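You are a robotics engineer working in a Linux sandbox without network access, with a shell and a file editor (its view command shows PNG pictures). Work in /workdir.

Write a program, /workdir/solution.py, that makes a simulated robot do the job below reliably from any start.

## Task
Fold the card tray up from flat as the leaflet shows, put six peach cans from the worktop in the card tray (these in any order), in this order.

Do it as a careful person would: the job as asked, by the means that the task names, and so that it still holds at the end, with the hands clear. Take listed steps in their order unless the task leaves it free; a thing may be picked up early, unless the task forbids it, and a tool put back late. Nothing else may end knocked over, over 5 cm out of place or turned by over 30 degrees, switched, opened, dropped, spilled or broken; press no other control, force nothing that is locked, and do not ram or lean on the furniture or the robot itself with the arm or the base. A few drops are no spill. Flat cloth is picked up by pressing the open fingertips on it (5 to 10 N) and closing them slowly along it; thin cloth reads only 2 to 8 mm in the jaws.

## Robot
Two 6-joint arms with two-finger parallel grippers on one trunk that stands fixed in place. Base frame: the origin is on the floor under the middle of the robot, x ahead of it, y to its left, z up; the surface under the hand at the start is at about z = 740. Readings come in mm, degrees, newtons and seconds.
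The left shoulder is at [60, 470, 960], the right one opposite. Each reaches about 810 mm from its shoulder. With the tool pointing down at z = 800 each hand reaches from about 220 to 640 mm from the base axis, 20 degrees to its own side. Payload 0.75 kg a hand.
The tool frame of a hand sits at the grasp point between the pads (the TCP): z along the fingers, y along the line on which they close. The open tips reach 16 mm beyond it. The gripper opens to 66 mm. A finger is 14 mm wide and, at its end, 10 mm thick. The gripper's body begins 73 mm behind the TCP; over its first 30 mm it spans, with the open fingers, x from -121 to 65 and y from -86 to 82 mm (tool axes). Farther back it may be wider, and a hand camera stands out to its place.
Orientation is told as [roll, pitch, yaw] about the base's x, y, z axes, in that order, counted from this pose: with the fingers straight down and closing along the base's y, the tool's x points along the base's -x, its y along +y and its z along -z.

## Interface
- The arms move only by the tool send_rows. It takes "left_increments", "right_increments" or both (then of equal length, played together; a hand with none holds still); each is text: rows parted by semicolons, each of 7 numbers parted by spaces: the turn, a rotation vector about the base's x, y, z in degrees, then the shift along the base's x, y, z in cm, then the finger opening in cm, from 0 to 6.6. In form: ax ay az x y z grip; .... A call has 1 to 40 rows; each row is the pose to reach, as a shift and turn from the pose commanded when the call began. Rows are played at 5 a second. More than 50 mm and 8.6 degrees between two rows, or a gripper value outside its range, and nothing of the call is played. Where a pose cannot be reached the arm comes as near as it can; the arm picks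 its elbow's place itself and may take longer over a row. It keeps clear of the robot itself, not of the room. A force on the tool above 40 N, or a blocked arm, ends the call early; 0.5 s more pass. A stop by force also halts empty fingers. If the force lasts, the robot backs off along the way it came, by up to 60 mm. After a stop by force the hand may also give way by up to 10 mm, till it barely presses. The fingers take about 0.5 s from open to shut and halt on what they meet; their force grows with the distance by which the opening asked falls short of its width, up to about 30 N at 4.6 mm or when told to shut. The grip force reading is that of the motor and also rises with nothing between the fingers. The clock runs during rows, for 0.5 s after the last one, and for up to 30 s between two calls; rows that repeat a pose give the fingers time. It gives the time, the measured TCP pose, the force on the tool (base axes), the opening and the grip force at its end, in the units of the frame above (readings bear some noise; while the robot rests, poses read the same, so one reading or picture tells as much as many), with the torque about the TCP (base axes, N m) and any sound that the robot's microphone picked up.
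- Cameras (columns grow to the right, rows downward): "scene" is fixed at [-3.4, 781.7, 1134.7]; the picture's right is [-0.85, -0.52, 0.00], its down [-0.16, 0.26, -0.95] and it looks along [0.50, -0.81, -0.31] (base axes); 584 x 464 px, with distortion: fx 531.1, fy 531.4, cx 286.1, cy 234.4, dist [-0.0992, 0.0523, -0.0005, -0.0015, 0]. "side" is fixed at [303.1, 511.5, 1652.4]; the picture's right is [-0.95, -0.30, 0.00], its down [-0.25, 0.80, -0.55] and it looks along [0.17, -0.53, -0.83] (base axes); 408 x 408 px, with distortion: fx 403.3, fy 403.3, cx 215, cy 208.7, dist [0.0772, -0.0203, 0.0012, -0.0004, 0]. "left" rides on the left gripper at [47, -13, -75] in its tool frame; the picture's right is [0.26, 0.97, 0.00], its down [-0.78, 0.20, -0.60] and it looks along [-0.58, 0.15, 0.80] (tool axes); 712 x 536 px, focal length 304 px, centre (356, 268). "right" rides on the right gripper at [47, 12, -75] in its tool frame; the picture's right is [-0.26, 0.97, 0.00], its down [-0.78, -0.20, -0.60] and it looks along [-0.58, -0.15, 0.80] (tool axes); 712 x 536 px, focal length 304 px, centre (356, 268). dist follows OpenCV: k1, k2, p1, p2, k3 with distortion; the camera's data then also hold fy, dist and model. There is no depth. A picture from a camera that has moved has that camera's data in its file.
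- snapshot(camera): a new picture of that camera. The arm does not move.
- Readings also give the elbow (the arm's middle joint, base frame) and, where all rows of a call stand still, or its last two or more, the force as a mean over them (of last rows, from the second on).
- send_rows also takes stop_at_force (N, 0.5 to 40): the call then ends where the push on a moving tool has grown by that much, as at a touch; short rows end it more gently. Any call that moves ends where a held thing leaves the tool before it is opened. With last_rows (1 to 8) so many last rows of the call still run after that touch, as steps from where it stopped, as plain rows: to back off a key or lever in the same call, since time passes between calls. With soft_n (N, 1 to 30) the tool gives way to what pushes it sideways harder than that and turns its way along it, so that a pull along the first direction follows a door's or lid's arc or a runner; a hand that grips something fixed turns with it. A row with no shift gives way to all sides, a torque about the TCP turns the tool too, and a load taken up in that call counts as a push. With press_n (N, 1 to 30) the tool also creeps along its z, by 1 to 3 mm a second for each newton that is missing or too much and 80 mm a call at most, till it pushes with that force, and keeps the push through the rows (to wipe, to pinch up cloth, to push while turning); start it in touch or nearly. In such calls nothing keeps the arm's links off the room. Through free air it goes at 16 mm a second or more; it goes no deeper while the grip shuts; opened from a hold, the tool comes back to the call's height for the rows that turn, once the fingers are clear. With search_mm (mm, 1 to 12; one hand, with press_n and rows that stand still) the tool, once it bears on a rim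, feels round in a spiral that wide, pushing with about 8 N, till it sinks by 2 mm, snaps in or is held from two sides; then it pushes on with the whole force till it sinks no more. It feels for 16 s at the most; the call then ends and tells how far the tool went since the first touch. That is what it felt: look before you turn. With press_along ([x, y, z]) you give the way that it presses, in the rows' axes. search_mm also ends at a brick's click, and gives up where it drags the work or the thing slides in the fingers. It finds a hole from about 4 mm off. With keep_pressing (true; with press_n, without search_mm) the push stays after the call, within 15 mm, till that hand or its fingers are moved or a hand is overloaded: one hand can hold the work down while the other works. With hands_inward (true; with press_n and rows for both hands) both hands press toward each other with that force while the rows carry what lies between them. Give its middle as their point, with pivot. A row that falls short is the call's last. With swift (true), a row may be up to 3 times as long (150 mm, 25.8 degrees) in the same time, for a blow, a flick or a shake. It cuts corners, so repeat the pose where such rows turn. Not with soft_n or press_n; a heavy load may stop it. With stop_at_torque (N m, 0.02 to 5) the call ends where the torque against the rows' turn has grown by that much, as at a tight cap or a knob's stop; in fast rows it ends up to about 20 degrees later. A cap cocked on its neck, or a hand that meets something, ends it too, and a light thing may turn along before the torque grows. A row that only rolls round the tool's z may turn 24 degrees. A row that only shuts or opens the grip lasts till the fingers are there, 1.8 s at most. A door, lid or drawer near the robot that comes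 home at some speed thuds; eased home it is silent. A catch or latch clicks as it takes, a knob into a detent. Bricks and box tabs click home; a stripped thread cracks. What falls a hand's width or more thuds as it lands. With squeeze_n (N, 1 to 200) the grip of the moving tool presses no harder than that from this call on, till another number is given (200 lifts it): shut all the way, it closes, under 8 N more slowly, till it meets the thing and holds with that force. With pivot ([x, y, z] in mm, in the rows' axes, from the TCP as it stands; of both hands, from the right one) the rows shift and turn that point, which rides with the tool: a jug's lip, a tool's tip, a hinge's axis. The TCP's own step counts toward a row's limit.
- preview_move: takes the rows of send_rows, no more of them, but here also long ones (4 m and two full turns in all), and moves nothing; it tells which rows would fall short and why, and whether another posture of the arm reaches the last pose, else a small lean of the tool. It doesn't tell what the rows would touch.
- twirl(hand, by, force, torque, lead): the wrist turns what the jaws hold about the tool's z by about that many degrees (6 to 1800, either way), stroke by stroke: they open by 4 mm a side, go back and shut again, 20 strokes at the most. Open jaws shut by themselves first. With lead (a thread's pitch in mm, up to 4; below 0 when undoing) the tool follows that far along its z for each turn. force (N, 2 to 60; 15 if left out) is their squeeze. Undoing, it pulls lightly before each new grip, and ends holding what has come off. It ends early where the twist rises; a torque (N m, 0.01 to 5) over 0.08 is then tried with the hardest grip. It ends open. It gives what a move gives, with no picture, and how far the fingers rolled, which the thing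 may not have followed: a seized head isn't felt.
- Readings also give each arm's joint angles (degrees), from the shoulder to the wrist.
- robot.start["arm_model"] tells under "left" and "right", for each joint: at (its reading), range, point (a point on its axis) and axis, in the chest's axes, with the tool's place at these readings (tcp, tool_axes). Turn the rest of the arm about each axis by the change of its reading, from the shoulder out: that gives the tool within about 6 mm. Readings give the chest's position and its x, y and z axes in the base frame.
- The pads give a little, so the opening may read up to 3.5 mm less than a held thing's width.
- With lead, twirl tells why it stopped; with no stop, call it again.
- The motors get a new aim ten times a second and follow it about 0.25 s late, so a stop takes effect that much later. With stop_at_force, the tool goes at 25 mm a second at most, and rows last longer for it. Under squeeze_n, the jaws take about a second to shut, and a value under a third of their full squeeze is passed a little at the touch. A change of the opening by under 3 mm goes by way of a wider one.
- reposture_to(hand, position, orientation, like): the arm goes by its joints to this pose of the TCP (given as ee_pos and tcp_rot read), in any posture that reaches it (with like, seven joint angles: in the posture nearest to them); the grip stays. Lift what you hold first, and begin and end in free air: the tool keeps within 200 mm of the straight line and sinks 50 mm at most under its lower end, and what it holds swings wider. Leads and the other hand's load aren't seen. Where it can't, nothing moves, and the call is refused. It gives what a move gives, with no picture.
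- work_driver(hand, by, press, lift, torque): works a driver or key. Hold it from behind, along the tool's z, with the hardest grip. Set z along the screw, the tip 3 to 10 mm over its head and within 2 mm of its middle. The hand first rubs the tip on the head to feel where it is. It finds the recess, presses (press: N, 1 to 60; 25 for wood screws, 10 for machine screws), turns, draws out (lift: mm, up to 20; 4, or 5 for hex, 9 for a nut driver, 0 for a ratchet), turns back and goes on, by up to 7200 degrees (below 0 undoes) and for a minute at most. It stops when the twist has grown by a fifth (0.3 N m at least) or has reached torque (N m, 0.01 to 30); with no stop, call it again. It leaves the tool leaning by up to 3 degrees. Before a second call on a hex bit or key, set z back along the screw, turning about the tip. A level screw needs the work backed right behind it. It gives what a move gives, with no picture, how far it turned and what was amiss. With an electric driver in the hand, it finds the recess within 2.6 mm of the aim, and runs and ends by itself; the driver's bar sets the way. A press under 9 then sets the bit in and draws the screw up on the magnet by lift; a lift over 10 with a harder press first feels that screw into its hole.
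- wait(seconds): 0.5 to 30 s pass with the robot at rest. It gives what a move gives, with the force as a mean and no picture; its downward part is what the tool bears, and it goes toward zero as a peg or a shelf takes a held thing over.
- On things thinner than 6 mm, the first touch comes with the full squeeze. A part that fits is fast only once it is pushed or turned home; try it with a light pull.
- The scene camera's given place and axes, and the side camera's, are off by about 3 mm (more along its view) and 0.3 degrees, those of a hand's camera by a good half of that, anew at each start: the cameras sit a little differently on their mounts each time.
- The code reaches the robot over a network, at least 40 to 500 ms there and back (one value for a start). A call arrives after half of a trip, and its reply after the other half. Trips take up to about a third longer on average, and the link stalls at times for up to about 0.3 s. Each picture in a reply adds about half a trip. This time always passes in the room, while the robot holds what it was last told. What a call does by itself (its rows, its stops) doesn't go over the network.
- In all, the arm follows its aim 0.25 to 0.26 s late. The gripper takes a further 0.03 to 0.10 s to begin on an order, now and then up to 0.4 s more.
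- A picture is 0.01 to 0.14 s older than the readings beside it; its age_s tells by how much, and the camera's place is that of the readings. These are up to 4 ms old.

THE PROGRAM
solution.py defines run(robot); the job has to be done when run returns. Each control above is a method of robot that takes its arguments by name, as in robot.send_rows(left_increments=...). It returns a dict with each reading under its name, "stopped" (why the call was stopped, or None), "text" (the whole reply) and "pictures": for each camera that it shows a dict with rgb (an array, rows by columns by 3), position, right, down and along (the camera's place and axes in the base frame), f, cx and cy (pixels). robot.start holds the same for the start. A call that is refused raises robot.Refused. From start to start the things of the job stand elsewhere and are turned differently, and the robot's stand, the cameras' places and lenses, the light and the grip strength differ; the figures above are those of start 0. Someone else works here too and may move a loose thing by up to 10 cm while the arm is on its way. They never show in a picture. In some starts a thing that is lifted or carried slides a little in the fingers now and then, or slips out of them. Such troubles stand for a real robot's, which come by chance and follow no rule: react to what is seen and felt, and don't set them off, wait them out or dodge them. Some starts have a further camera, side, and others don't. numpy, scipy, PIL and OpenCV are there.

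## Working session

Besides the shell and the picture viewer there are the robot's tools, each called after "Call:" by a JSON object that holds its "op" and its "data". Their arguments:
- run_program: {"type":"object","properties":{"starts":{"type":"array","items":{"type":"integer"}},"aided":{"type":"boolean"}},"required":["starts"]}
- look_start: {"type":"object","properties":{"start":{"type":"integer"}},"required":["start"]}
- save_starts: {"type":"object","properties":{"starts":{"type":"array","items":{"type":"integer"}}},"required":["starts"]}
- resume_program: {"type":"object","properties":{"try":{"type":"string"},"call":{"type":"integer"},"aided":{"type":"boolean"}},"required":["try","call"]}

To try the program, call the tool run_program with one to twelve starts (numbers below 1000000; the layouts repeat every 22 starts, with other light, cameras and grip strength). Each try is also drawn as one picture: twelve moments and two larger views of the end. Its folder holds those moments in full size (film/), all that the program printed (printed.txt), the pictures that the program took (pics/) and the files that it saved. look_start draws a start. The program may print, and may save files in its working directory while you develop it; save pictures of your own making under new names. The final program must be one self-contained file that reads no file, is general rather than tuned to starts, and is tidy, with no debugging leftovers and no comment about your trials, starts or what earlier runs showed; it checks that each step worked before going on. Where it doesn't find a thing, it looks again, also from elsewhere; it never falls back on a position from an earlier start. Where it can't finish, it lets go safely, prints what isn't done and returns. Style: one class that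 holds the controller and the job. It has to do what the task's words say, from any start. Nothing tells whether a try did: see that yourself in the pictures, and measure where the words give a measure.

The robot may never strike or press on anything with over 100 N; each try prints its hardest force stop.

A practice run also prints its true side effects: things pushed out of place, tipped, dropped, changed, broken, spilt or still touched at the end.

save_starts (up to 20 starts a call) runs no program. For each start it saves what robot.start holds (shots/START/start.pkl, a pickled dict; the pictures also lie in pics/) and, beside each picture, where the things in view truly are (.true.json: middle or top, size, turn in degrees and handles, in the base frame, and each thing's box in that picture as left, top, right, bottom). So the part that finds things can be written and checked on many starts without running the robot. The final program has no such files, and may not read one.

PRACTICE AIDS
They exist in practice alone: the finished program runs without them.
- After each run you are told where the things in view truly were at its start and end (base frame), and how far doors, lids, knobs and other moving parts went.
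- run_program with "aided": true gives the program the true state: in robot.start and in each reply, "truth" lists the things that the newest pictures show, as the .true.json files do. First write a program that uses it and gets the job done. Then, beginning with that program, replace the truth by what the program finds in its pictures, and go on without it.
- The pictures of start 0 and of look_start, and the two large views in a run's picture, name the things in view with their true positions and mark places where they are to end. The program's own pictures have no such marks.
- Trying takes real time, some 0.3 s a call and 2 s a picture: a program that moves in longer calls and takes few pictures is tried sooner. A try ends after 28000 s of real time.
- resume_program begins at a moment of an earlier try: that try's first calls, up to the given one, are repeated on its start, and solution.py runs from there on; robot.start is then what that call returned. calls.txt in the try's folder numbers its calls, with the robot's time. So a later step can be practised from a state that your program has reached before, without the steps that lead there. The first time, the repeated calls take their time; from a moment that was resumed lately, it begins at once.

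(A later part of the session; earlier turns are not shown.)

Call:
{"op": "run_program", "data": {"starts": [104,100], "aided": true}}

```text
start 104: the program ran to its end; ended at 344 s after 205 calls; force stops 0; side effects: none; picture: runs/054_start104/film.png
truly, at the start (base frame, mm): card tray middle [438.0, 41.0, 741.0], turned -132.0 degrees; peach can middle [272.0, 355.0, 785.0], turned -134.0 degrees; card tray inside top [441.0, 38.0, 743.0], turned -132.0 degrees; peach can middle [371.0, 298.0, 785.0], turned -67.0 degrees; peach can middle [267.0, -338.0, 785.0], turned -95.0 degrees; peach can middle [280.0, 269.0, 785.0], turned -87.0 degrees; peach can middle [342.0, -311.0, 785.0], turned -82.0 degrees; peach can middle [459.0, -322.0, 785.0], turned -113.0 degrees; card tray front wall middle [361.0, 110.0, 741.0], turned to 0.0 degrees (shut 90.0, open 0.0); card tray left front ear middle [458.0, 216.0, 741.0], turned to 0.0 degrees (shut 90.0, open 0.0); card tray right wall top middle [325.0, -86.0, 741.0], turned to 0.0 degrees (shut 90.0, open 0.0); card tray right inner wall middle [305.0, -108.0, 741.0], turned to 0.0 degrees (shut 90.0, open 0.0); card tray right outer wall middle [345.0, -64.0, 741.0], turned to 0.0 degrees (shut 90.0, open 0.0); card tray right back ear middle [418.0, -135.0, 741.0], turned to 0.0 degrees (shut 90.0, open 0.0); card tray left outer wall middle [531.0, 145.0, 741.0], turned to 0.0 degrees (shut 90.0, open 0.0); card tray right front ear middle [266.0, 1.0, 741.0], turned to 0.0 degrees (shut 90.0, open 0.0)
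truly, at the end (base frame, mm): card tray middle [414.0, 24.0, 741.0], turned -99.0 degrees; peach can middle [450.0, 18.0, 788.0], turned -27.0 degrees; card tray inside top [418.0, 24.0, 743.0], turned -99.0 degrees; peach can middle [377.0, 29.0, 788.0], turned -147.0 degrees; peach can middle [460.0, 81.0, 788.0], turned -110.0 degrees; peach can middle [442.0, -47.0, 788.0], turned -144.0 degrees; peach can middle [387.0, 95.0, 788.0], turned -95.0 degrees; peach can middle [367.0, -36.0, 788.0], turned -94.0 degrees; card tray right inner wall middle [383.0, -173.0, 742.0], turned to 0.0 degrees (shut 90.0, open 0.0); card tray left front ear middle [335.0, 183.0, 742.0], turned to 0.0 degrees (shut 90.0, open 0.0); card tray right wall top middle [387.0, -144.0, 742.0], turned to 0.1 degrees (shut 90.0, open 0.0); card tray right front ear middle [291.0, -103.0, 742.0], turned to 0.0 degrees (shut 90.0, open 0.0); card tray left inner wall middle [445.0, 221.0, 742.0], turned to -0.0 degrees (shut 90.0, open 0.0); card tray right outer wall middle [392.0, -114.0, 742.0], turned to 0.1 degrees (shut 90.0, open 0.0); card tray left wall top middle [440.0, 192.0, 742.0], turned to -0.0 degrees (shut 90.0, open 0.0); ice tube middle [423.0, -570.0, 799.0], turned -75.0 degrees
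truly, parts that move: card tray front wall turns from 90 (shut) to 0 (open) degrees: 0 at the start, 0 to 0.1 on the way, 0.1 at the end; card tray left front ear turns from 90 (shut) to 0 (open) degrees: 0 at the start, 0 to 0 on the way, 0 at the end; card tray right wall top turns from 90 (shut) to 0 (open) degrees: 0 at the start, 0 to 0.1 on the way, 0.1 at the end; card tray right inner wall turns from 90 (shut) to 0 (open) degrees: 0 at the start, 0 to 0 on the way, 0 at the end; card tray right outer wall turns from 90 (shut) to 0 (open) degrees: 0 at the start, 0 to 0.1 on the way, 0.1 at the end; card tray right back ear turns from 90 (shut) to 0 (open) degrees: 0 at the start, 0 to 0 on the way, 0 at the end; card tray left outer wall turns from 90 (shut) to 0 (open) degrees: 0 at the start, 0 to 0.2 on the way, 0.1 at the end; card tray right front ear turns from 90 (shut) to 0 (open) degrees: 0 at the start, 0 to 0 on the way, 0 at the end
{'drag_flat': 1, 'pack_can': 6}

start 100: the program ran to its end; ended at 416 s after 205 calls; force stops 0; side effects: none; picture: runs/054_start100/film.png
truly, at the start (base frame, mm): card tray middle [477.0, -9.0, 741.0], turned 107.0 degrees; peach can middle [683.0, 315.0, 785.0], turned -39.0 degrees; card tray inside top [473.0, -10.0, 743.0], turned 107.0 degrees; peach can middle [418.0, 288.0, 785.0], turned -147.0 degrees; peach can middle [421.0, -342.0, 785.0], turned -134.0 degrees; peach can middle [653.0, -303.0, 785.0], turned -148.0 degrees; peach can middle [508.0, 271.0, 785.0], turned -84.0 degrees; peach can middle [510.0, -297.0, 785.0], turned -67.0 degrees; card tray left back ear middle [422.0, -176.0, 741.0], turned to 0.0 degrees (shut 90.0, open 0.0); card tray back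 wall middle [379.0, -39.0, 741.0], turned to 0.0 degrees (shut 90.0, open 0.0); card tray left outer wall middle [518.0, -142.0, 741.0], turned to 0.0 degrees (shut 90.0, open 0.0); card tray left wall top middle [527.0, -171.0, 741.0], turned to 0.0 degrees (shut 90.0, open 0.0); card tray right back ear middle [338.0, 99.0, 741.0], turned to 0.0 degrees (shut 90.0, open 0.0); card tray left inner wall middle [536.0, -199.0, 741.0], turned to 0.0 degrees (shut 90.0, open 0.0); card tray right wall top middle [427.0, 154.0, 741.0], turned to 0.0 degrees (shut 90.0, open 0.0); card tray right outer wall middle [436.0, 125.0, 741.0], turned to 0.0 degrees (shut 90.0, open 0.0)
truly, at the end (base frame, mm): card tray middle [435.0, -3.0, 741.0], turned 93.0 degrees; peach can middle [472.0, -1.0, 788.0], turned 115.0 degrees; card tray inside top [431.0, -4.0, 743.0], turned 93.0 degrees; peach can middle [397.0, -2.0, 788.0], turned -102.0 degrees; peach can middle [473.0, -65.0, 788.0], turned -29.0 degrees; peach can middle [469.0, 62.0, 788.0], turned -57.0 degrees; peach can middle [397.0, -71.0, 788.0], turned -113.0 degrees; peach can middle [394.0, 61.0, 788.0], turned -71.0 degrees; card tray right inner wall middle [425.0, 196.0, 742.0], turned to 0.0 degrees (shut 90.0, open 0.0); card tray left back ear middle [339.0, -152.0, 742.0], turned to 0.1 degrees (shut 90.0, open 0.0); card tray right back ear middle [326.0, 136.0, 742.0], turned to 0.1 degrees (shut 90.0, open 0.0); card tray left inner wall middle [444.0, -202.0, 742.0], turned to -0.0 degrees (shut 90.0, open 0.0); card tray right wall top middle [427.0, 166.0, 742.0], turned to 0.0 degrees (shut 90.0, open 0.0); card tray left wall top middle [442.0, -173.0, 742.0], turned to -0.0 degrees (shut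 90.0, open 0.0); card tray right outer wall middle [428.0, 136.0, 742.0], turned to 0.2 degrees (shut 90.0, open 0.0); card tray left outer wall middle [441.0, -143.0, 742.0], turned to 0.3 degrees (shut 90.0, open 0.0)
truly, parts that move: card tray left back ear turns from 90 (shut) to 0 (open) degrees: 0 at the start, 0 to 0.1 on the way, 0.1 at the end; card tray back wall turns from 90 (shut) to 0 (open) degrees: 0 at the start, 0 to 0.2 on the way, 0.2 at the end; card tray left outer wall turns from 90 (shut) to 0 (open) degrees: 0 at the start, 0 to 0.3 on the way, 0.3 at the end; card tray left wall top turns from 90 (shut) to 0 (open) degrees: 0 at the start, 0 to 0 on the way, -0 at the end; card tray right back ear turns from 90 (shut) to 0 (open) degrees: 0 at the start, 0 to 0.1 on the way, 0.1 at the end; card tray left inner wall turns from 90 (shut) to 0 (open) degrees: 0 at the start, 0 to 0 on the way, -0 at the end; card tray right wall top turns from 90 (shut) to 0 (open) degrees: 0 at the start, 0 to 0 on the way, 0 at the end; card tray right outer wall turns from 90 (shut) to 0 (open) degrees: 0 at the start, 0 to 0.2 on the way, 0.2 at the end
{'drag_flat': 1, 'pack_can': 6}
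```

```bash
cd /workdir; for d in runs/054*; do echo "--$d"; grep -h -E "==|dragg|cans|INTER|down|Error|place" $d/log.txt | cut -c1-130; done
```

```text
--runs/054_start100
25 cans 507,-300(-3,-3) 507,270(-1,-1) 651,-306(-2,-3) 420,-342(-1,0) 417,288(-1,0) 681,315(-2,0)
25 place [432.   0.   0.] 10 -46 edge 348.0
25 == drag_flat (array([432.,   0.,   0.]),)
   31 dragged r(-69,-12,6) lag(1,4,-1) F10 g0
   38 dragged l(-43,122,6) lag(2,0,-2) F15 g0 r(24,-111,6) lag(-0,2,-1) F11 g0
43 place [432.   0.   0.] 11 7 edge 348.0
43 == pack_can (array([417., 288., 740.]),)
   59 down 0 l(39,-0,57) lag(-0,-2,2) F4 g52
70 cans 507,-297(-3,0) 507,270(-1,-1) 651,-303(-2,0) 417,-342(-4,0) 681,312(-2,-3) 471,-3(-1,-2)
70 == pack_can (array([ 417. , -342. ,  739.9]),)
   86 down 0 r(-38,2,63) lag(1,-1,-5) F15 g52
97 cans 507,-297(-3,0) 507,270(-1,-1) 651,-303(-2,0) 681,312(-2,-3) 471,-3(-1,-2) 396,-3(-1,-1)
97 == pack_can (array([ 507. , -297. ,  739.9]),)
   113 down 0 r(36,-65,58) lag(2,-0,-0) F5 g52
124 cans 507,270(-1,-1) 651,-303(-2,0) 681,315(-2,0) 471,-3(-1,-2) 396,-3(-1,-1) 474,-66(1,-1)
124 == pack_can (array([507. , 270. , 739.9]),)
   140 down 0 l(38,63,60) lag(0,1,-2) F8 g52
151 cans 651,-303(-2,0) 681,315(-2,0) 471,-3(-1,-2) 396,-3(-1,-1) 468,60(-1,-2) 474,-66(1,-1)
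151 == pack_can (array([ 651. , -303. ,  739.9]),)
   167 down 0 r(-37,-64,62) lag(1,-1,-3) F11 g52
178 cans 681,315(-2,0) 471,-3(-1,-2) 396,-3(-1,-1) 396,-69(-1,2) 468,60(-1,-2) 474,-66(1,-1)
178 == pack_can (array([681. , 315. , 739.9]),)
   194 down 0 l(-35,64,61) lag(-0,1,-2) F8 g52
205 cans 471,-3(-1,-2) 396,-72(-1,-1) 396,-3(-1,-1) 393,60(-1,-1) 468,60(-1,-2) 474,-66(1,-1)
--runs/054_start104
25 cans 372,297(1,-1) 459,-324(0,-2) 342,-312(0,-1) 276,354(4,-1) 267,-342(0,-4) 285,270(5,1)
25 place [414.  15.   0.] 13 -115 edge 198.0
25 == drag_flat (array([414.,  15.,   0.]),)
   31 dragged l(-30,6,6) lag(-2,-10,-2) F17 g0
   38 dragged l(-31,108,6) lag(1,-2,-2) F9 g0 r(13,-130,6) lag(7,2,-1) F16 g0
43 place [408.  20.   0.] 14 6 edge 198.0
43 == pack_can (array([ 267., -342.,  740.]),)
   59 down 0 r(39,2,58) lag(0,0,1) F5 g52
70 cans 459,-324(0,-2) 372,294(1,-4) 453,15(3,-3) 342,-312(0,-1) 276,354(4,-1) 285,270(5,1)
70 == pack_can (array([276. , 354. , 739.9]),)
   86 down 0 l(-37,-0,63) lag(0,0,-5) F11 g52
97 cans 459,-324(0,-2) 375,294(4,-4) 342,-312(0,-1) 453,15(3,-3) 282,267(2,-2) 378,27(1,-2)
97 == pack_can (array([282. , 267. , 739.9]),)
   113 down 0 l(36,64,56) lag(1,1,2) F1 g52
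124 cans 375,294(4,-4) 459,-324(0,-2) 342,-312(0,-1) 453,15(3,-3) 378,24(1,-5) 462,78(2,-3)
124 == pack_can (array([ 342. , -312. ,  739.9]),)
   140 down 0 r(37,-65,57) lag(1,1,1) F5 g52
151 cans 459,-324(0,-2) 375,294(4,-4) 453,15(3,-3) 444,-51(2,-4) 462,78(2,-3) 378,27(1,-2)
151 == pack_can (array([375. , 294. , 739.9]),)
   167 down 0 l(-37,66,57) lag(1,-1,1) F2 g52
178 cans 459,-324(0,-2) 453,15(3,-3) 390,90(3,-5) 444,-51(2,-4) 378,27(1,-2) 465,78(5,-3)
178 == pack_can (array([ 459. , -324. ,  739.9]),)
   194 down 0 r(-38,-66,57) lag(2,1,1) F4 g52
205 cans 453,15(3,-3) 369,-39(2,-3) 390,90(3,-5) 444,-51(2,-4) 465,78(5,-3) 378,27(1,-2)
```

```bash
cd /workdir; cat mk.sh; wc -l tools/*.py exp/*.py; ls runs | tail -20
```

```text
#!/bin/bash
cd /workdir; cat tools/core.py tools/job_*.py > tools/all.py; cat tools/all.py tools/dev.py > tools/alldev.py; cat tools/alldev.py "$1" > solution.py
    15 tools/L.py
  1246 tools/all.py
  1329 tools/alldev.py
    18 tools/cal.py
    30 tools/cal2.py
    30 tools/col.py
   259 tools/core.py
    13 tools/crop.py
    83 tools/dev.py
    38 tools/dry.py
    34 tools/err.py
    43 tools/finger.py
    23 tools/geo.py
    26 tools/geo2.py
    21 tools/geo3.py
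    25 tools/idfit.py
   186 tools/job_a_move.py
   273 tools/job_b_see.py
   332 tools/job_c_fold.py
    91 tools/job_d_pack.py
   105 tools/job_e_run.py
    21 tools/kfit.py
    26 tools/lay.py
   109 tools/lib.py
    42 tools/lib2.py
    17 tools/mont.py
     9 tools/plot.py
    17 tools/rect.py
    81 tools/shape.py
    11 tools/sum.py
     8 tools/t1.py
    13 tools/t_cans.py
    10 tools/t_find.py
    20 tools/t_fit.py
    15 tools/t_true.py
    18 tools/t_view.py
    27 tools/t_view2.py
    26 exp/cans.py
    11 exp/drag.py
    19 exp/drag2.py
    16 exp/e1.py
    11 exp/e10.py
    10 exp/e11.py
    18 exp/e12.py
    12 exp/e13.py
    20 exp/e14.py
    19 exp/e15.py
    18 exp/e16.py
     5 exp/e17.py
    21 exp/e18.py
    25 exp/e19.py
    20 exp/e2.py
    18 exp/e20.py
    27 exp/e21.py
     9 exp/e22.py
    37 exp/e23.py
     6 exp/e24.py
     5 exp/e25.py
    19 exp/e26.py
     8 exp/e27.py
    14 exp/e28.py
    19 exp/e29.py
    20 exp/e3.py
     6 exp/e30.py
     7 exp/e31.py
     9 exp/e32.py
     8 exp/e33.py
    15 exp/e34.py
    11 exp/e35.py
    13 exp/e36.py
    13 exp/e37.py
    10 exp/e38.py
    13 exp/e39.py
    20 exp/e4.py
    16 exp/e5.py
     9 exp/e6.py
    15 exp/e7.py
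    17 exp/e8.py
    14 exp/e9.py
     3 exp/f1.py
     6 exp/full.py
  5302 total
050_start11
050_start14
051_start100
051_start101
051_start102
051_start103
051_start104
051_start105
051_start106
051_start107
051_start108
051_start109
051_start110
051_start111
052_start100
052_start104
052_start111
053_start111
054_start100
054_start104
```

```bash
cd /workdir; cat tools/core.py tools/job_a_move.py
```

```text
from collections import Counter, namedtuple
from contextlib import suppress
from itertools import pairwise, product

import cv2
import numpy as np
from scipy.ndimage import map_coordinates
from scipy.spatial.transform import Rotation

SIDE = {"left": 1, "right": -1}
HAND = {1: "left", -1: "right"}

# Arm: waist, shoulder, elbow, forearm roll, wrist pitch, wrist roll.
Q_LOW = np.array([-175.0, -104, 2, -175, -105, -175])
Q_HIGH = np.array([175.0, 70, 178, 175, 126, 175])
FRICTION = np.array([0.17, 1.2, 0.45, 0.1, 0.25, 0.1])  # degrees by which a joint trails
SAG = np.array([0, 1.285, 0.59, 4.5, 2.5, 0])  # degrees per metre of weighted lever
STIFFNESS = np.array([2.7, 4.2, 4.0, 1.2, 2.2, 0.5])  # N m per degree
TOOL_DOWN = np.diag([-1.0, 1, -1])
WRIST_TO_TOOL = np.array([[0, 0, 1.0], [0, 1, 0], [-1, 0, 0]])
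TIP = np.array([0, 0, 15.0])  # middle of the shut fingertips, tool frame
TIP_HALF_WIDTH, TIP_THICKNESS = 5.3, 7.0
FINGER_OUTLINE = np.array([[13.18, 14.31, -10.3], [9.25, -0.31, 14.56],
                           [-0.67, -0.6, 13.9], [-12.81, 2.77, -19.74]])

# Blank, lying flat: x across it, y along it, origin under its middle.
CARD = 3.0
WALL_X, WALL_EDGE = 76.5, 129.5
EAR_Y, END_Y, TOP_Y, INNER_Y, INNER_EDGE = 110.0, 113.3, 166.6, 173.3, 224.4

END_PARTS = ("outer", "top", "inner")
CAN_RADIUS, CAN_HEIGHT, CARRY = 26.5, 90.0, 115.0
CAN_WEIGHT = np.array([0, 0, 2.0])
PLACES = [(x, y) for y in (0, 66, -66) for x in (37, -37)]  # of the cans in the tray

# Kinds of pixel, their hues (red against green, green against blue), and what each says for card or can.
GREY, WOOD, ORANGE, PINK, RED, WHITE = range(6)
HUES = np.float32([(0, 0), (0.08, 0.13), (0.24, 0.14), (0.19, -0.01), (0.35, 0.01)])
CARD_EVIDENCE = np.float32([0, -1, 0, 0.3, 1, -0.7])
CAN_EVIDENCE = np.float32([0, -1, 1, 0, 0, 0])
CELL = 3.0
GRID = np.dstack(np.meshgrid(np.arange(120, 900, CELL), np.arange(-600, 600, CELL), indexing="ij"))
END_SHAPES = [(0, 0), (15, 0), (35, 15), (55, 55), (90, 50), (90, 90)]  # top and inner crease

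# Places in the vector of unknowns.
ARM = {"left": 0, "right": 17}  # joint offsets 6, stand 5, camera mount 6
FIXED = {"scene": 34, "side": 40}
SHAKE, TRAY, FOLDS = 46, 52, 58
PLACE = TRAY + np.array([0, 1, 5])  # x, y and yaw of the tray


def turn(axis, degrees):
    c, s = np.cos(np.radians(degrees)), np.sin(np.radians(degrees))
    return np.array({"x": [[1, 0, 0], [0, c, -s], [0, s, c]],
                     "y": [[c, 0, s], [0, 1, 0], [-s, 0, c]],
                     "z": [[c, -s, 0], [s, c, 0], [0, 0, 1]]}[axis])


def to_vector(matrix):
    return np.degrees(Rotation.from_matrix(matrix).as_rotvec())


def to_matrix(vector):
    return Rotation.from_rotvec(np.radians(vector)).as_matrix()


def from_angles(a):
    return turn("z", a[2]) @ turn("y", a[1]) @ turn("x", a[0]) @ TOOL_DOWN


def unit(v):
    return np.asarray(v, float) / np.linalg.norm(v)


def unit_rows(v):
    return v / np.linalg.norm(v, axis=-1, keepdims=True)


def wrap(degrees):
    return (degrees + 180) % 360 - 180


def tool_axes(along, closing):
    """Tool axes from the way the fingers point and the line on which they close."""
    z = unit(along)
    y = unit(closing - z * (z @ closing))
    return np.column_stack([np.cross(y, z), y, z])


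def shoulder(hand):
    return np.array([60.0, 470 * SIDE[hand], 960])


def links(hand, q):
    """Axes of the upper arm, the forearm, the rolled forearm and the wrist."""
    s = SIDE[hand]
    upper = turn("z", -s * q[0]) @ turn("y", q[1])
    fore = upper @ turn("y", q[2] - 90)
    rolled = fore @ turn("x", -s * q[3])
    return upper, fore, rolled, rolled @ turn("y", q[4]) @ turn("x", -s * q[5])


def forward(hand, q):
    upper, fore, _, wrist = links(hand, q)
    p = shoulder(hand) + upper @ [60, 0, 300] + 300 * fore[:, 0] + 199.7 * wrist[:, 0]
    return p, wrist @ WRIST_TO_TOOL


def inverse(hand, p, axes, near=None):
    """Joint angles for a tool pose, or None if it lies beyond reach."""
    s, upper, crook = SIDE[hand], np.hypot(60, 300), np.degrees(np.arctan2(60, 300))
    w = p - 199.7 * axes[:, 2] - shoulder(hand)
    cos = (w @ w - upper ** 2 - 300 ** 2) / (2 * upper * 300)
    if abs(cos) > 1:
        return None
    bend = np.arccos(cos)
    lean = np.arctan2(np.hypot(w[0], w[1]), w[2]) - np.arctan2(300 * np.sin(bend), upper + 300 * cos)
    q = [-s * np.degrees(np.arctan2(w[1], w[0])), np.degrees(lean) - crook, np.degrees(bend) + crook]
    m = (turn("z", -s * q[0]) @ turn("y", q[1] + q[2] - 90)).T @ axes @ WRIST_TO_TOOL.T
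    a, b, c = np.degrees([np.arctan2(m[1, 0], -m[2, 0]), np.arccos(np.clip(m[0, 0], -1, 1)),
                          np.arctan2(m[0, 1], m[0, 2])])
    both = [np.array(q + [-s * a, b, -s * c]), np.array(q + [wrap(180 - s * a), -b, wrap(180 - s * c)])]
    return both[0] if near is None else min(both, key=lambda o: np.abs(o - near).sum())


def joint_room(q):
    """Degrees left to the nearest joint limit or to a stretched elbow."""
    return -99 if q is None else min((q - Q_LOW).min(), (Q_HIGH - q).min(), q[2] - 22)


def sag(hand, q):
    upper, fore, rolled, wrist = links(hand, q)
    elbow, arm, tool = upper @ [60, 0, 300], 300 * fore[:, 0], 100 * wrist[:, 0]
    levers = np.array([0 * arm, 3 * elbow + 2 * arm + tool, 2 * arm + tool, tool, tool, 0 * arm])
    about = np.array([upper[:, 1]] * 3 + [-SIDE[hand] * fore[:, 0]] + [rolled[:, 1]] * 2)
    return SAG * (np.cross(levers, [0, 0, -1e-3]) * about).sum(1)


def give(hand, q, push):
    """Degrees by which the joints yield when the fingertips push with this force."""
    p, axes = forward(hand, q)
    moved = [forward(hand, q + d) for d in np.eye(6) * 0.01]
    return np.array([(b + a @ TIP - p - axes @ TIP) @ push for b, a in moved]) / np.radians(10) / STIFFNESS


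def hand_balls(row):
    """Balls (middle, radius) that cover a gripper in this pose."""
    balls = [(0, s * (row.grip / 2 + 3.5 + 0.29 * d), 15 - d, 5 + 0.2 * d) for s in (1, -1) for d in (4, 15, 28, 43, 60, 78)]
    balls += [(0, y, -90, 23) for y in (-63, -32, 0, 32, 63)]
    balls += [(42, 0, -85, 32), (-96, 0, -110, 32), (-55, 0, -112, 26), (0, 0, -130, 42), (0, 0, -185, 42)]
    balls = np.array(balls)
    return row.p + balls[:, :3] @ row.axes.T, balls[:, 3]


def gap_between(one, other):
    (a, size_a), (b, size_b) = hand_balls(one), hand_balls(other)
    return (np.linalg.norm(a[:, None] - b, axis=2) - size_a[:, None] - size_b).min()


def gap_to_cans(row, cans):
    """How near a gripper comes to cans that stand at these points."""
    middles, sizes = hand_balls(row)
    d = middles[:, None] - np.reshape(cans, (-1, 3))
    out, up = np.hypot(d[..., 0], d[..., 1]) - CAN_RADIUS, d[..., 2] - CAN_HEIGHT
    gaps = np.hypot(np.maximum(out, 0), np.maximum(up, 0)) + np.minimum(np.maximum(out, up), 0) - sizes[:, None]
    return gaps.min(initial=999)


def make_panels():
    """name: (parent, point on the crease, crease axis, outline, cut edges), all as lying flat."""
    def mirrored(half, axis):
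        flip = [-1, 1] if axis == "x" else [1, -1]
        return np.array(half + [np.multiply(p, flip) for p in half[::-1]], float)

    base = mirrored([(WALL_X, -END_Y), (WALL_X, END_Y)], "x")
    wall = mirrored([(WALL_X, EAR_Y), (WALL_EDGE, EAR_Y)], "y")
    ear = np.array([(127.5, EAR_Y), (124.3, 157.7), (111.7, 182.5), (83.5, 182.5), (79.5, 178.5), (79.5, EAR_Y)])
    outer = mirrored([(78, END_Y), (78, TOP_Y)], "x")
    top = mirrored([(74, TOP_Y), (74, INNER_Y)], "x")
    inner = mirrored([(74, INNER_Y), (70.9, INNER_EDGE), (55.5, INNER_EDGE), (53.5, 227.3), (27.5, 227.3),
                      (25.5, INNER_EDGE)], "x")
    panels = {("base",): (None, None, None, base, [])}
    for s in (1, -1):
        panels["wall", s] = (("base",), [s * WALL_X, 0], [0, -s, 0], wall * [s, 1], [1])
    for s in (1, -1):
        for k in (1, -1):
            panels["ear", k, s] = (("wall", k), [0, s * EAR_Y], [s, 0, 0], ear * [k, s], [0, 1, 2, 4])
        panels["outer", s] = (("base",), [0, s * END_Y], [s, 0, 0], outer * [1, s], [0, 2])
        panels["top", s] = (("outer", s), [0, s * TOP_Y], [s, 0, 0], top * [1, s], [])
        panels["inner", s] = (("top", s), [0, s * INNER_Y], [s, 0, 0], inner * [1, s], [0, 1, 5, 9, 10])
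    return panels


PANELS = make_panels()
FOLD = {name: FOLDS + i for i, name in enumerate(list(PANELS)[1:])}
FIRST_CORNERS = np.cumsum([len(panel[3]) for panel in PANELS.values()])[:-1]


def make_edge_points():
    """Points along cut edges and creases: panel number, place, outward direction, side, and whether on a crease."""
    found = []
    for number, (name, (_, _, _, outline, cuts)) in enumerate(PANELS.items()):
        creases = {"base": [1, 3], "top": [1, 3]}.get(name[0], [])
        for i, side in product(cuts + creases, (1, -1)):
            a, b = outline[i], outline[(i + 1) % len(outline)]
            length, way = np.linalg.norm(b - a), unit(b - a)
            out = np.array([way[1], -way[0]])
            out *= np.sign(out @ (a - outline.mean(0)))
            found += [(number, *(a + way * t), 0, *out, 0, side, i in creases)
                      for t in np.linspace(3, length - 3, int(length / 4))]
    found = np.array(found)
    return found[:, 0].astype(int), found[:, 1:4], found[:, 4:7], found[:, 7], found[:, 8] > 0


EDGE_PANEL, EDGE_POINT, EDGE_OUT, EDGE_SIDE, ON_CREASE = make_edge_points()


def place_panels(x):
    """For each panel the axes and the origin that carry its flat middle plane into the room."""
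    axes = to_matrix([x[TRAY + 3], x[TRAY + 4], 0]) @ turn("z", x[TRAY + 5])
    placed = {("base",): (axes, x[TRAY:TRAY + 3] + axes[:, 2] * CARD / 2)}
    for name, index in FOLD.items():
        parent, point, axis = PANELS[name][:3]
        (axes, origin), point = placed[parent], np.array([*point, 0.0])
        fold = turn("x", axis[0] * x[index]) if axis[0] else turn("y", axis[1] * x[index])
        placed[name] = (axes @ fold, origin + axes @ (point - fold @ point))
    return placed


def project(pic, camera, points):
    d = (points - camera[0]) @ camera[1]
    depth = np.maximum(d[..., 2], 1)
    u, v = d[..., 0] / depth, d[..., 1] / depth
    if "dist" in pic:
        k1, k2, p1, p2, k3 = pic["dist"]
        r = np.minimum(u * u + v * v, 1)
        grow = 1 + r * (k1 + r * (k2 + r * k3))
        u, v = u * grow + 2 * p1 * u * v + p2 * (r + 2 * u * u), v * grow + p1 * (r + 2 * v * v) + 2 * p2 * u * v
    return np.stack([pic["f"] * u + pic["cx"] - 0.5, pic.get("fy", pic["f"]) * v + pic["cy"] - 0.5], -1)


def sample(image, pixels, outside=np.nan):
    return map_coordinates(image, [pixels[..., 1], pixels[..., 0]], order=1, cval=outside)


Row = namedtuple("Row", "p axes grip push", defaults=[None] * 4)  # TCP, tool axes, opening, force to exert


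def raised(row, height):
    """The same row that much higher, and with no force."""
    return row._replace(p=row.p + [0, 0, height], push=np.zeros(3))


class Unfinished(Exception):
    """A step could not be done."""


class Interrupted(Exception):
    """A move was stopped on its way."""


class TrayJob:
    """Folds the card tray and fills it with the cans."""

    def __init__(self, robot):
        self.robot = robot
        self.reading = robot.start
        self.commanded = {h: self.read_pose(h) for h in SIDE}
        self.aim = {h: Row(*self.read_pose(h), 66.0, np.zeros(3)) for h in SIDE}
        self.driven = {h: self.read_joints(h) for h in SIDE}
        self.heading = {h: np.zeros(6) for h in SIDE}
        self.clicks = self.drags = 0
        self.locked, self.cracked, self.tries = set(), set(), Counter()
        self.cans, self.taken, self.table_edge = [], None, None
        self.mount = {}
        for hand in SIDE:
            pic, (p, axes) = robot.start["pictures"][hand], self.read_pose(hand)
            self.mount[hand] = (axes.T @ (pic["position"] - p), axes.T @ self.given_camera(pic)[1])
        arm = [1.5] * 6 + [2.5] * 3 + [0.3] * 2 + [1.7] * 3 + [0.2] * 3
        fixed = [4.0] * 3 + [0.35] * 3
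        self.x = np.zeros(FOLDS + len(FOLD))
        self.x[TRAY + 2] = 740
        self.cov = np.diag(np.square(arm * 2 + fixed * 2 + [1] * 6 + [10, 10, 1, 0.05, 0.05, 3] + [0.1] * len(FOLD)))

    # ------------------------------------------------------------------ moving

    def read_pose(self, hand):
        return np.array(self.reading[hand + "_ee_pos"], float), from_angles(self.reading[hand + "_tcp_rot"])

    def read_joints(self, hand, pose=None):
        rough = np.delete(np.array(self.reading[hand + "_joint angles"], float), 2)
        q = inverse(hand, *(pose or self.read_pose(hand)), near=rough)
        return rough if q is None else q

    def true_tool(self, hand, q, x=None):
        """Where the tool really is when the joints read q."""
        error = (self.x if x is None else x)[ARM[hand]:]
        p, axes = forward(hand, q + error[:6])
        tilt = to_matrix([*error[9:11], 0])
        return shoulder(hand) + error[6:9] + tilt @ (p - shoulder(hand)), tilt @ axes

    def joints_for(self, hand, p, axes, near=None):
        """The joint readings at which the tool really has this pose."""
        error = self.x[ARM[hand]:]
        tilt = to_matrix([*error[9:11], 0])
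        q = inverse(hand, shoulder(hand) + tilt.T @ (p - shoulder(hand) - error[6:9]), tilt.T @ axes, near)
        return None if q is None else q - error[:6]

    def tool(self, hand):
        return self.true_tool(hand, self.read_joints(hand))

    def call(self, control, **arguments):
        reply = getattr(self.robot, control)(**arguments)
        if "left_ee_pos" in reply:
            self.reading = reply
        self.clicks += sum(line.count("click") for line in reply["text"].splitlines() if line.startswith("heard"))
        return reply

    def take_up(self, hand, position, angles):
        """Send an arm to an absolute pose; from then on its commanded pose is known."""
        pose = (np.array(position, float), from_angles(angles))
        q = inverse(hand, *pose)
        if joint_room(q) < 0:
            raise Unfinished(f"the {hand} arm cannot reach {np.round(position)}")
        self.call("reposture_to", hand=hand, position=list(pose[0]), orientation=list(angles), like=list(np.insert(q, 2, 0)))
        self.commanded[hand] = pose
        self.rest_aim(hand)

    def rest_aim(self, hand):
        self.aim[hand] = Row(*self.tool(hand), self.aim[hand].grip, np.zeros(3))
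        self.driven[hand] = self.read_joints(hand)

    def line(self, hand, stops, step=20.0, swing=5.0, start=None):
        """Rows along straight lines through stops; what a stop leaves out stays as it is."""
        a, rows = start or self.aim[hand], []
        for stop in stops:
            b = Row(*[old if new is None else new for old, new in zip(a, Row(*stop))])
            b = b._replace(p=np.asarray(b.p, float), push=np.asarray(b.push, float))
            change = to_vector(b.axes @ a.axes.T)
            n = int(np.ceil(max(np.linalg.norm(b.p - a.p) / step, np.linalg.norm(change) / swing,
                                np.linalg.norm(b.push - a.push) / 8, 0.5) - 1e-6))
            rows += [Row(a.p + (b.p - a.p) * t, to_matrix(change * t) @ a.axes, b.grip, a.push + (b.push - a.push) * t)
                     for t in np.arange(1, n + 1) / n]
            a = b
        return rows

    def swing(self, hand, p, axes, grip=None, start=None):
        """Rows that take the arm to a pose evenly in its joints."""
        a = start or self.aim[hand]
        q0 = self.joints_for(hand, a.p, a.axes, self.read_joints(hand))
        q1 = self.joints_for(hand, np.asarray(p, float), axes)
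        if joint_room(q1) < 0:
            raise Unfinished(f"the {hand} arm cannot reach {np.round(p)}")
        fine = [self.true_tool(hand, q) for q in np.linspace(q0, q1, 9)]
        size = max(max(np.linalg.norm(u[0] - v[0]) / 28, np.linalg.norm(to_vector(u[1] @ v[1].T)) / 7)
                   for u, v in zip(fine, fine[1:]))
        path = np.linspace(q0, q1, int(8 * size) + 2)[1:]
        return [Row(*self.true_tool(hand, q), a.grip if grip is None else grip, np.zeros(3)) for q in path]

    def commands_for(self, hand, rows):
        """Poses to command so that the soft, sticking joints follow the rows."""
        out = []
        for row in rows:
            q = self.joints_for(hand, row.p, row.axes, self.driven[hand])
            if joint_room(q) < 0:
                raise Unfinished(f"the {hand} arm cannot reach {np.round(row.p)}")
            q = q + give(hand, q, row.push) if row.push.any() else q
            self.heading[hand] = np.clip(self.heading[hand] + (q - self.driven[hand]) / 0.08, -1, 1)
            if row.push[2] < -10:
                self.heading[hand][1] = 1
            out.append(Row(*forward(hand, q + FRICTION * self.heading[hand] - sag(hand, q)), row.grip, np.zeros(3)))
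            self.driven[hand] = q
        self.aim[hand] = rows[-1]
        return out

    def least_gap(self, paths):
        """How near the hands would come to each other."""
        both = [paths.get(h) or [self.aim[h]] for h in SIDE]
        return min(gap_between(*(rows[min(i, len(rows) - 1)] for rows in both)) for i in range(max(map(len, both))))

    def play(self, paths, **options):
        """Play rows of one hand or of both together."""
        if self.least_gap(paths) < min(0, self.least_gap({}) - 1):
            raise Interrupted("the hands would meet")
        count = max(len(rows) for rows in paths.values())
        paths = {h: self.commands_for(h, rows + rows[-1:] * (count - len(rows))) for h, rows in paths.items()}
        fine = {h: [Row(*self.commanded[h], 0, np.zeros(3))] for h in paths}
        for i in range(count):
            steps = {h: (fine[h][-1], paths[h][i]) for h in paths}
            n = max(len(self.line(h, [b], 48, 8.3, a)) for h, (a, b) in steps.items())
            for h, (a, b) in steps.items():
                change = to_vector(b.axes @ a.axes.T)
                fine[h] += [b._replace(p=a.p + (b.p - a.p) * k / n, axes=to_matrix(change * k / n) @ a.axes)
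                            for k in range(1, n + 1)]
        for first in range(1, len(next(iter(fine.values()))), 40):
            texts = {}
            for hand, rows in fine.items():
                p0, axes0 = self.commanded[hand]
                numbers = [[*to_vector(row.axes @ axes0.T), *(row.p - p0) / 10, row.grip / 10]
                           for row in rows[first:first + 40]]
                texts[hand + "_increments"] = ";".join(" ".join(f"{v:.3f}" for v in row) for row in numbers)
                self.commanded[hand] = rows[first:first + 40][-1][:2]
            reply = self.call("send_rows", **texts, **options)
            if reply["stopped"] or "out of reach" in reply["text"]:
                for hand in SIDE:
                    q = self.read_joints(hand)
                    self.commanded[hand] = forward(hand, q - sag(hand, q))
                    self.rest_aim(hand)
                raise Interrupted(reply["stopped"] or "out of reach")

    def follow(self, paths, step=8.0, swing=3.0, hold=0, **options):
        """Take hands along straight lines through their stops."""
        rows = {h: self.line(h, stops, step, swing) for h, stops in paths.items()}
        self.play({h: r + r[-1:] * hold for h, r in rows.items()}, **options)

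    def go(self, goals, clear=85.0):
        """Take hands to their goals: straight up, over at a clear height, straight down; wide of each other if need be."""
        for wide in (0, 50, 120):
            paths = {}
            for hand in SIDE if wide else goals:
                goal = goals.get(hand, self.aim[hand])
                up, over = (raised(row, max(self.x[TRAY + 2] + clear - row.p[2], 0)) for row in (self.aim[hand], goal))
                out, back = (row._replace(p=row.p + [0, SIDE[hand] * wide, 0.5 * wide]) for row in (up, over))
                paths[hand] = (self.line(hand, [up, out][:1 + bool(wide)]), self.swing(hand, *back[:3], start=out),
                               self.line(hand, [over, goal][not wide:], start=back))
            counts = [max(len(parts[i]) for parts in paths.values()) for i in range(3)]
            paths = {h: sum((part + part[-1:] * (n - len(part)) for part, n in zip(parts, counts)), []) for h, parts in paths.items()}
            if self.least_gap(paths) > 8:
                break
        self.play(paths)

    def comfort(self, hand, row):
        """Degrees that the arm keeps in this pose from its limits and from a straight wrist."""
        q = self.joints_for(hand, row.p, row.axes)
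        return -99 if q is None else min(joint_room(q), q[4] - 10)

    def recover(self):
        """After a stop: let go of the card, lift the hands, and take up their commanded poses anew."""
        for hand in sorted(SIDE, key=lambda h: -self.aim[h].p[2]):
            grip = self.aim[hand].grip if self.has_can(hand) else max(self.reading[hand + "_grip_width"], 30)
            row = self.aim[hand]._replace(grip=min(grip, 66))
            with suppress(Interrupted, Unfinished):
                self.follow({hand: [row] * 3 + [raised(row, max(self.x[TRAY + 2] + 140 - row.p[2], 0))]}, 15, squeeze_n=200)
        for hand in SIDE:
            self.take_up(hand, self.read_pose(hand)[0] + [0, 0, 20], self.reading[hand + "_tcp_rot"])
```

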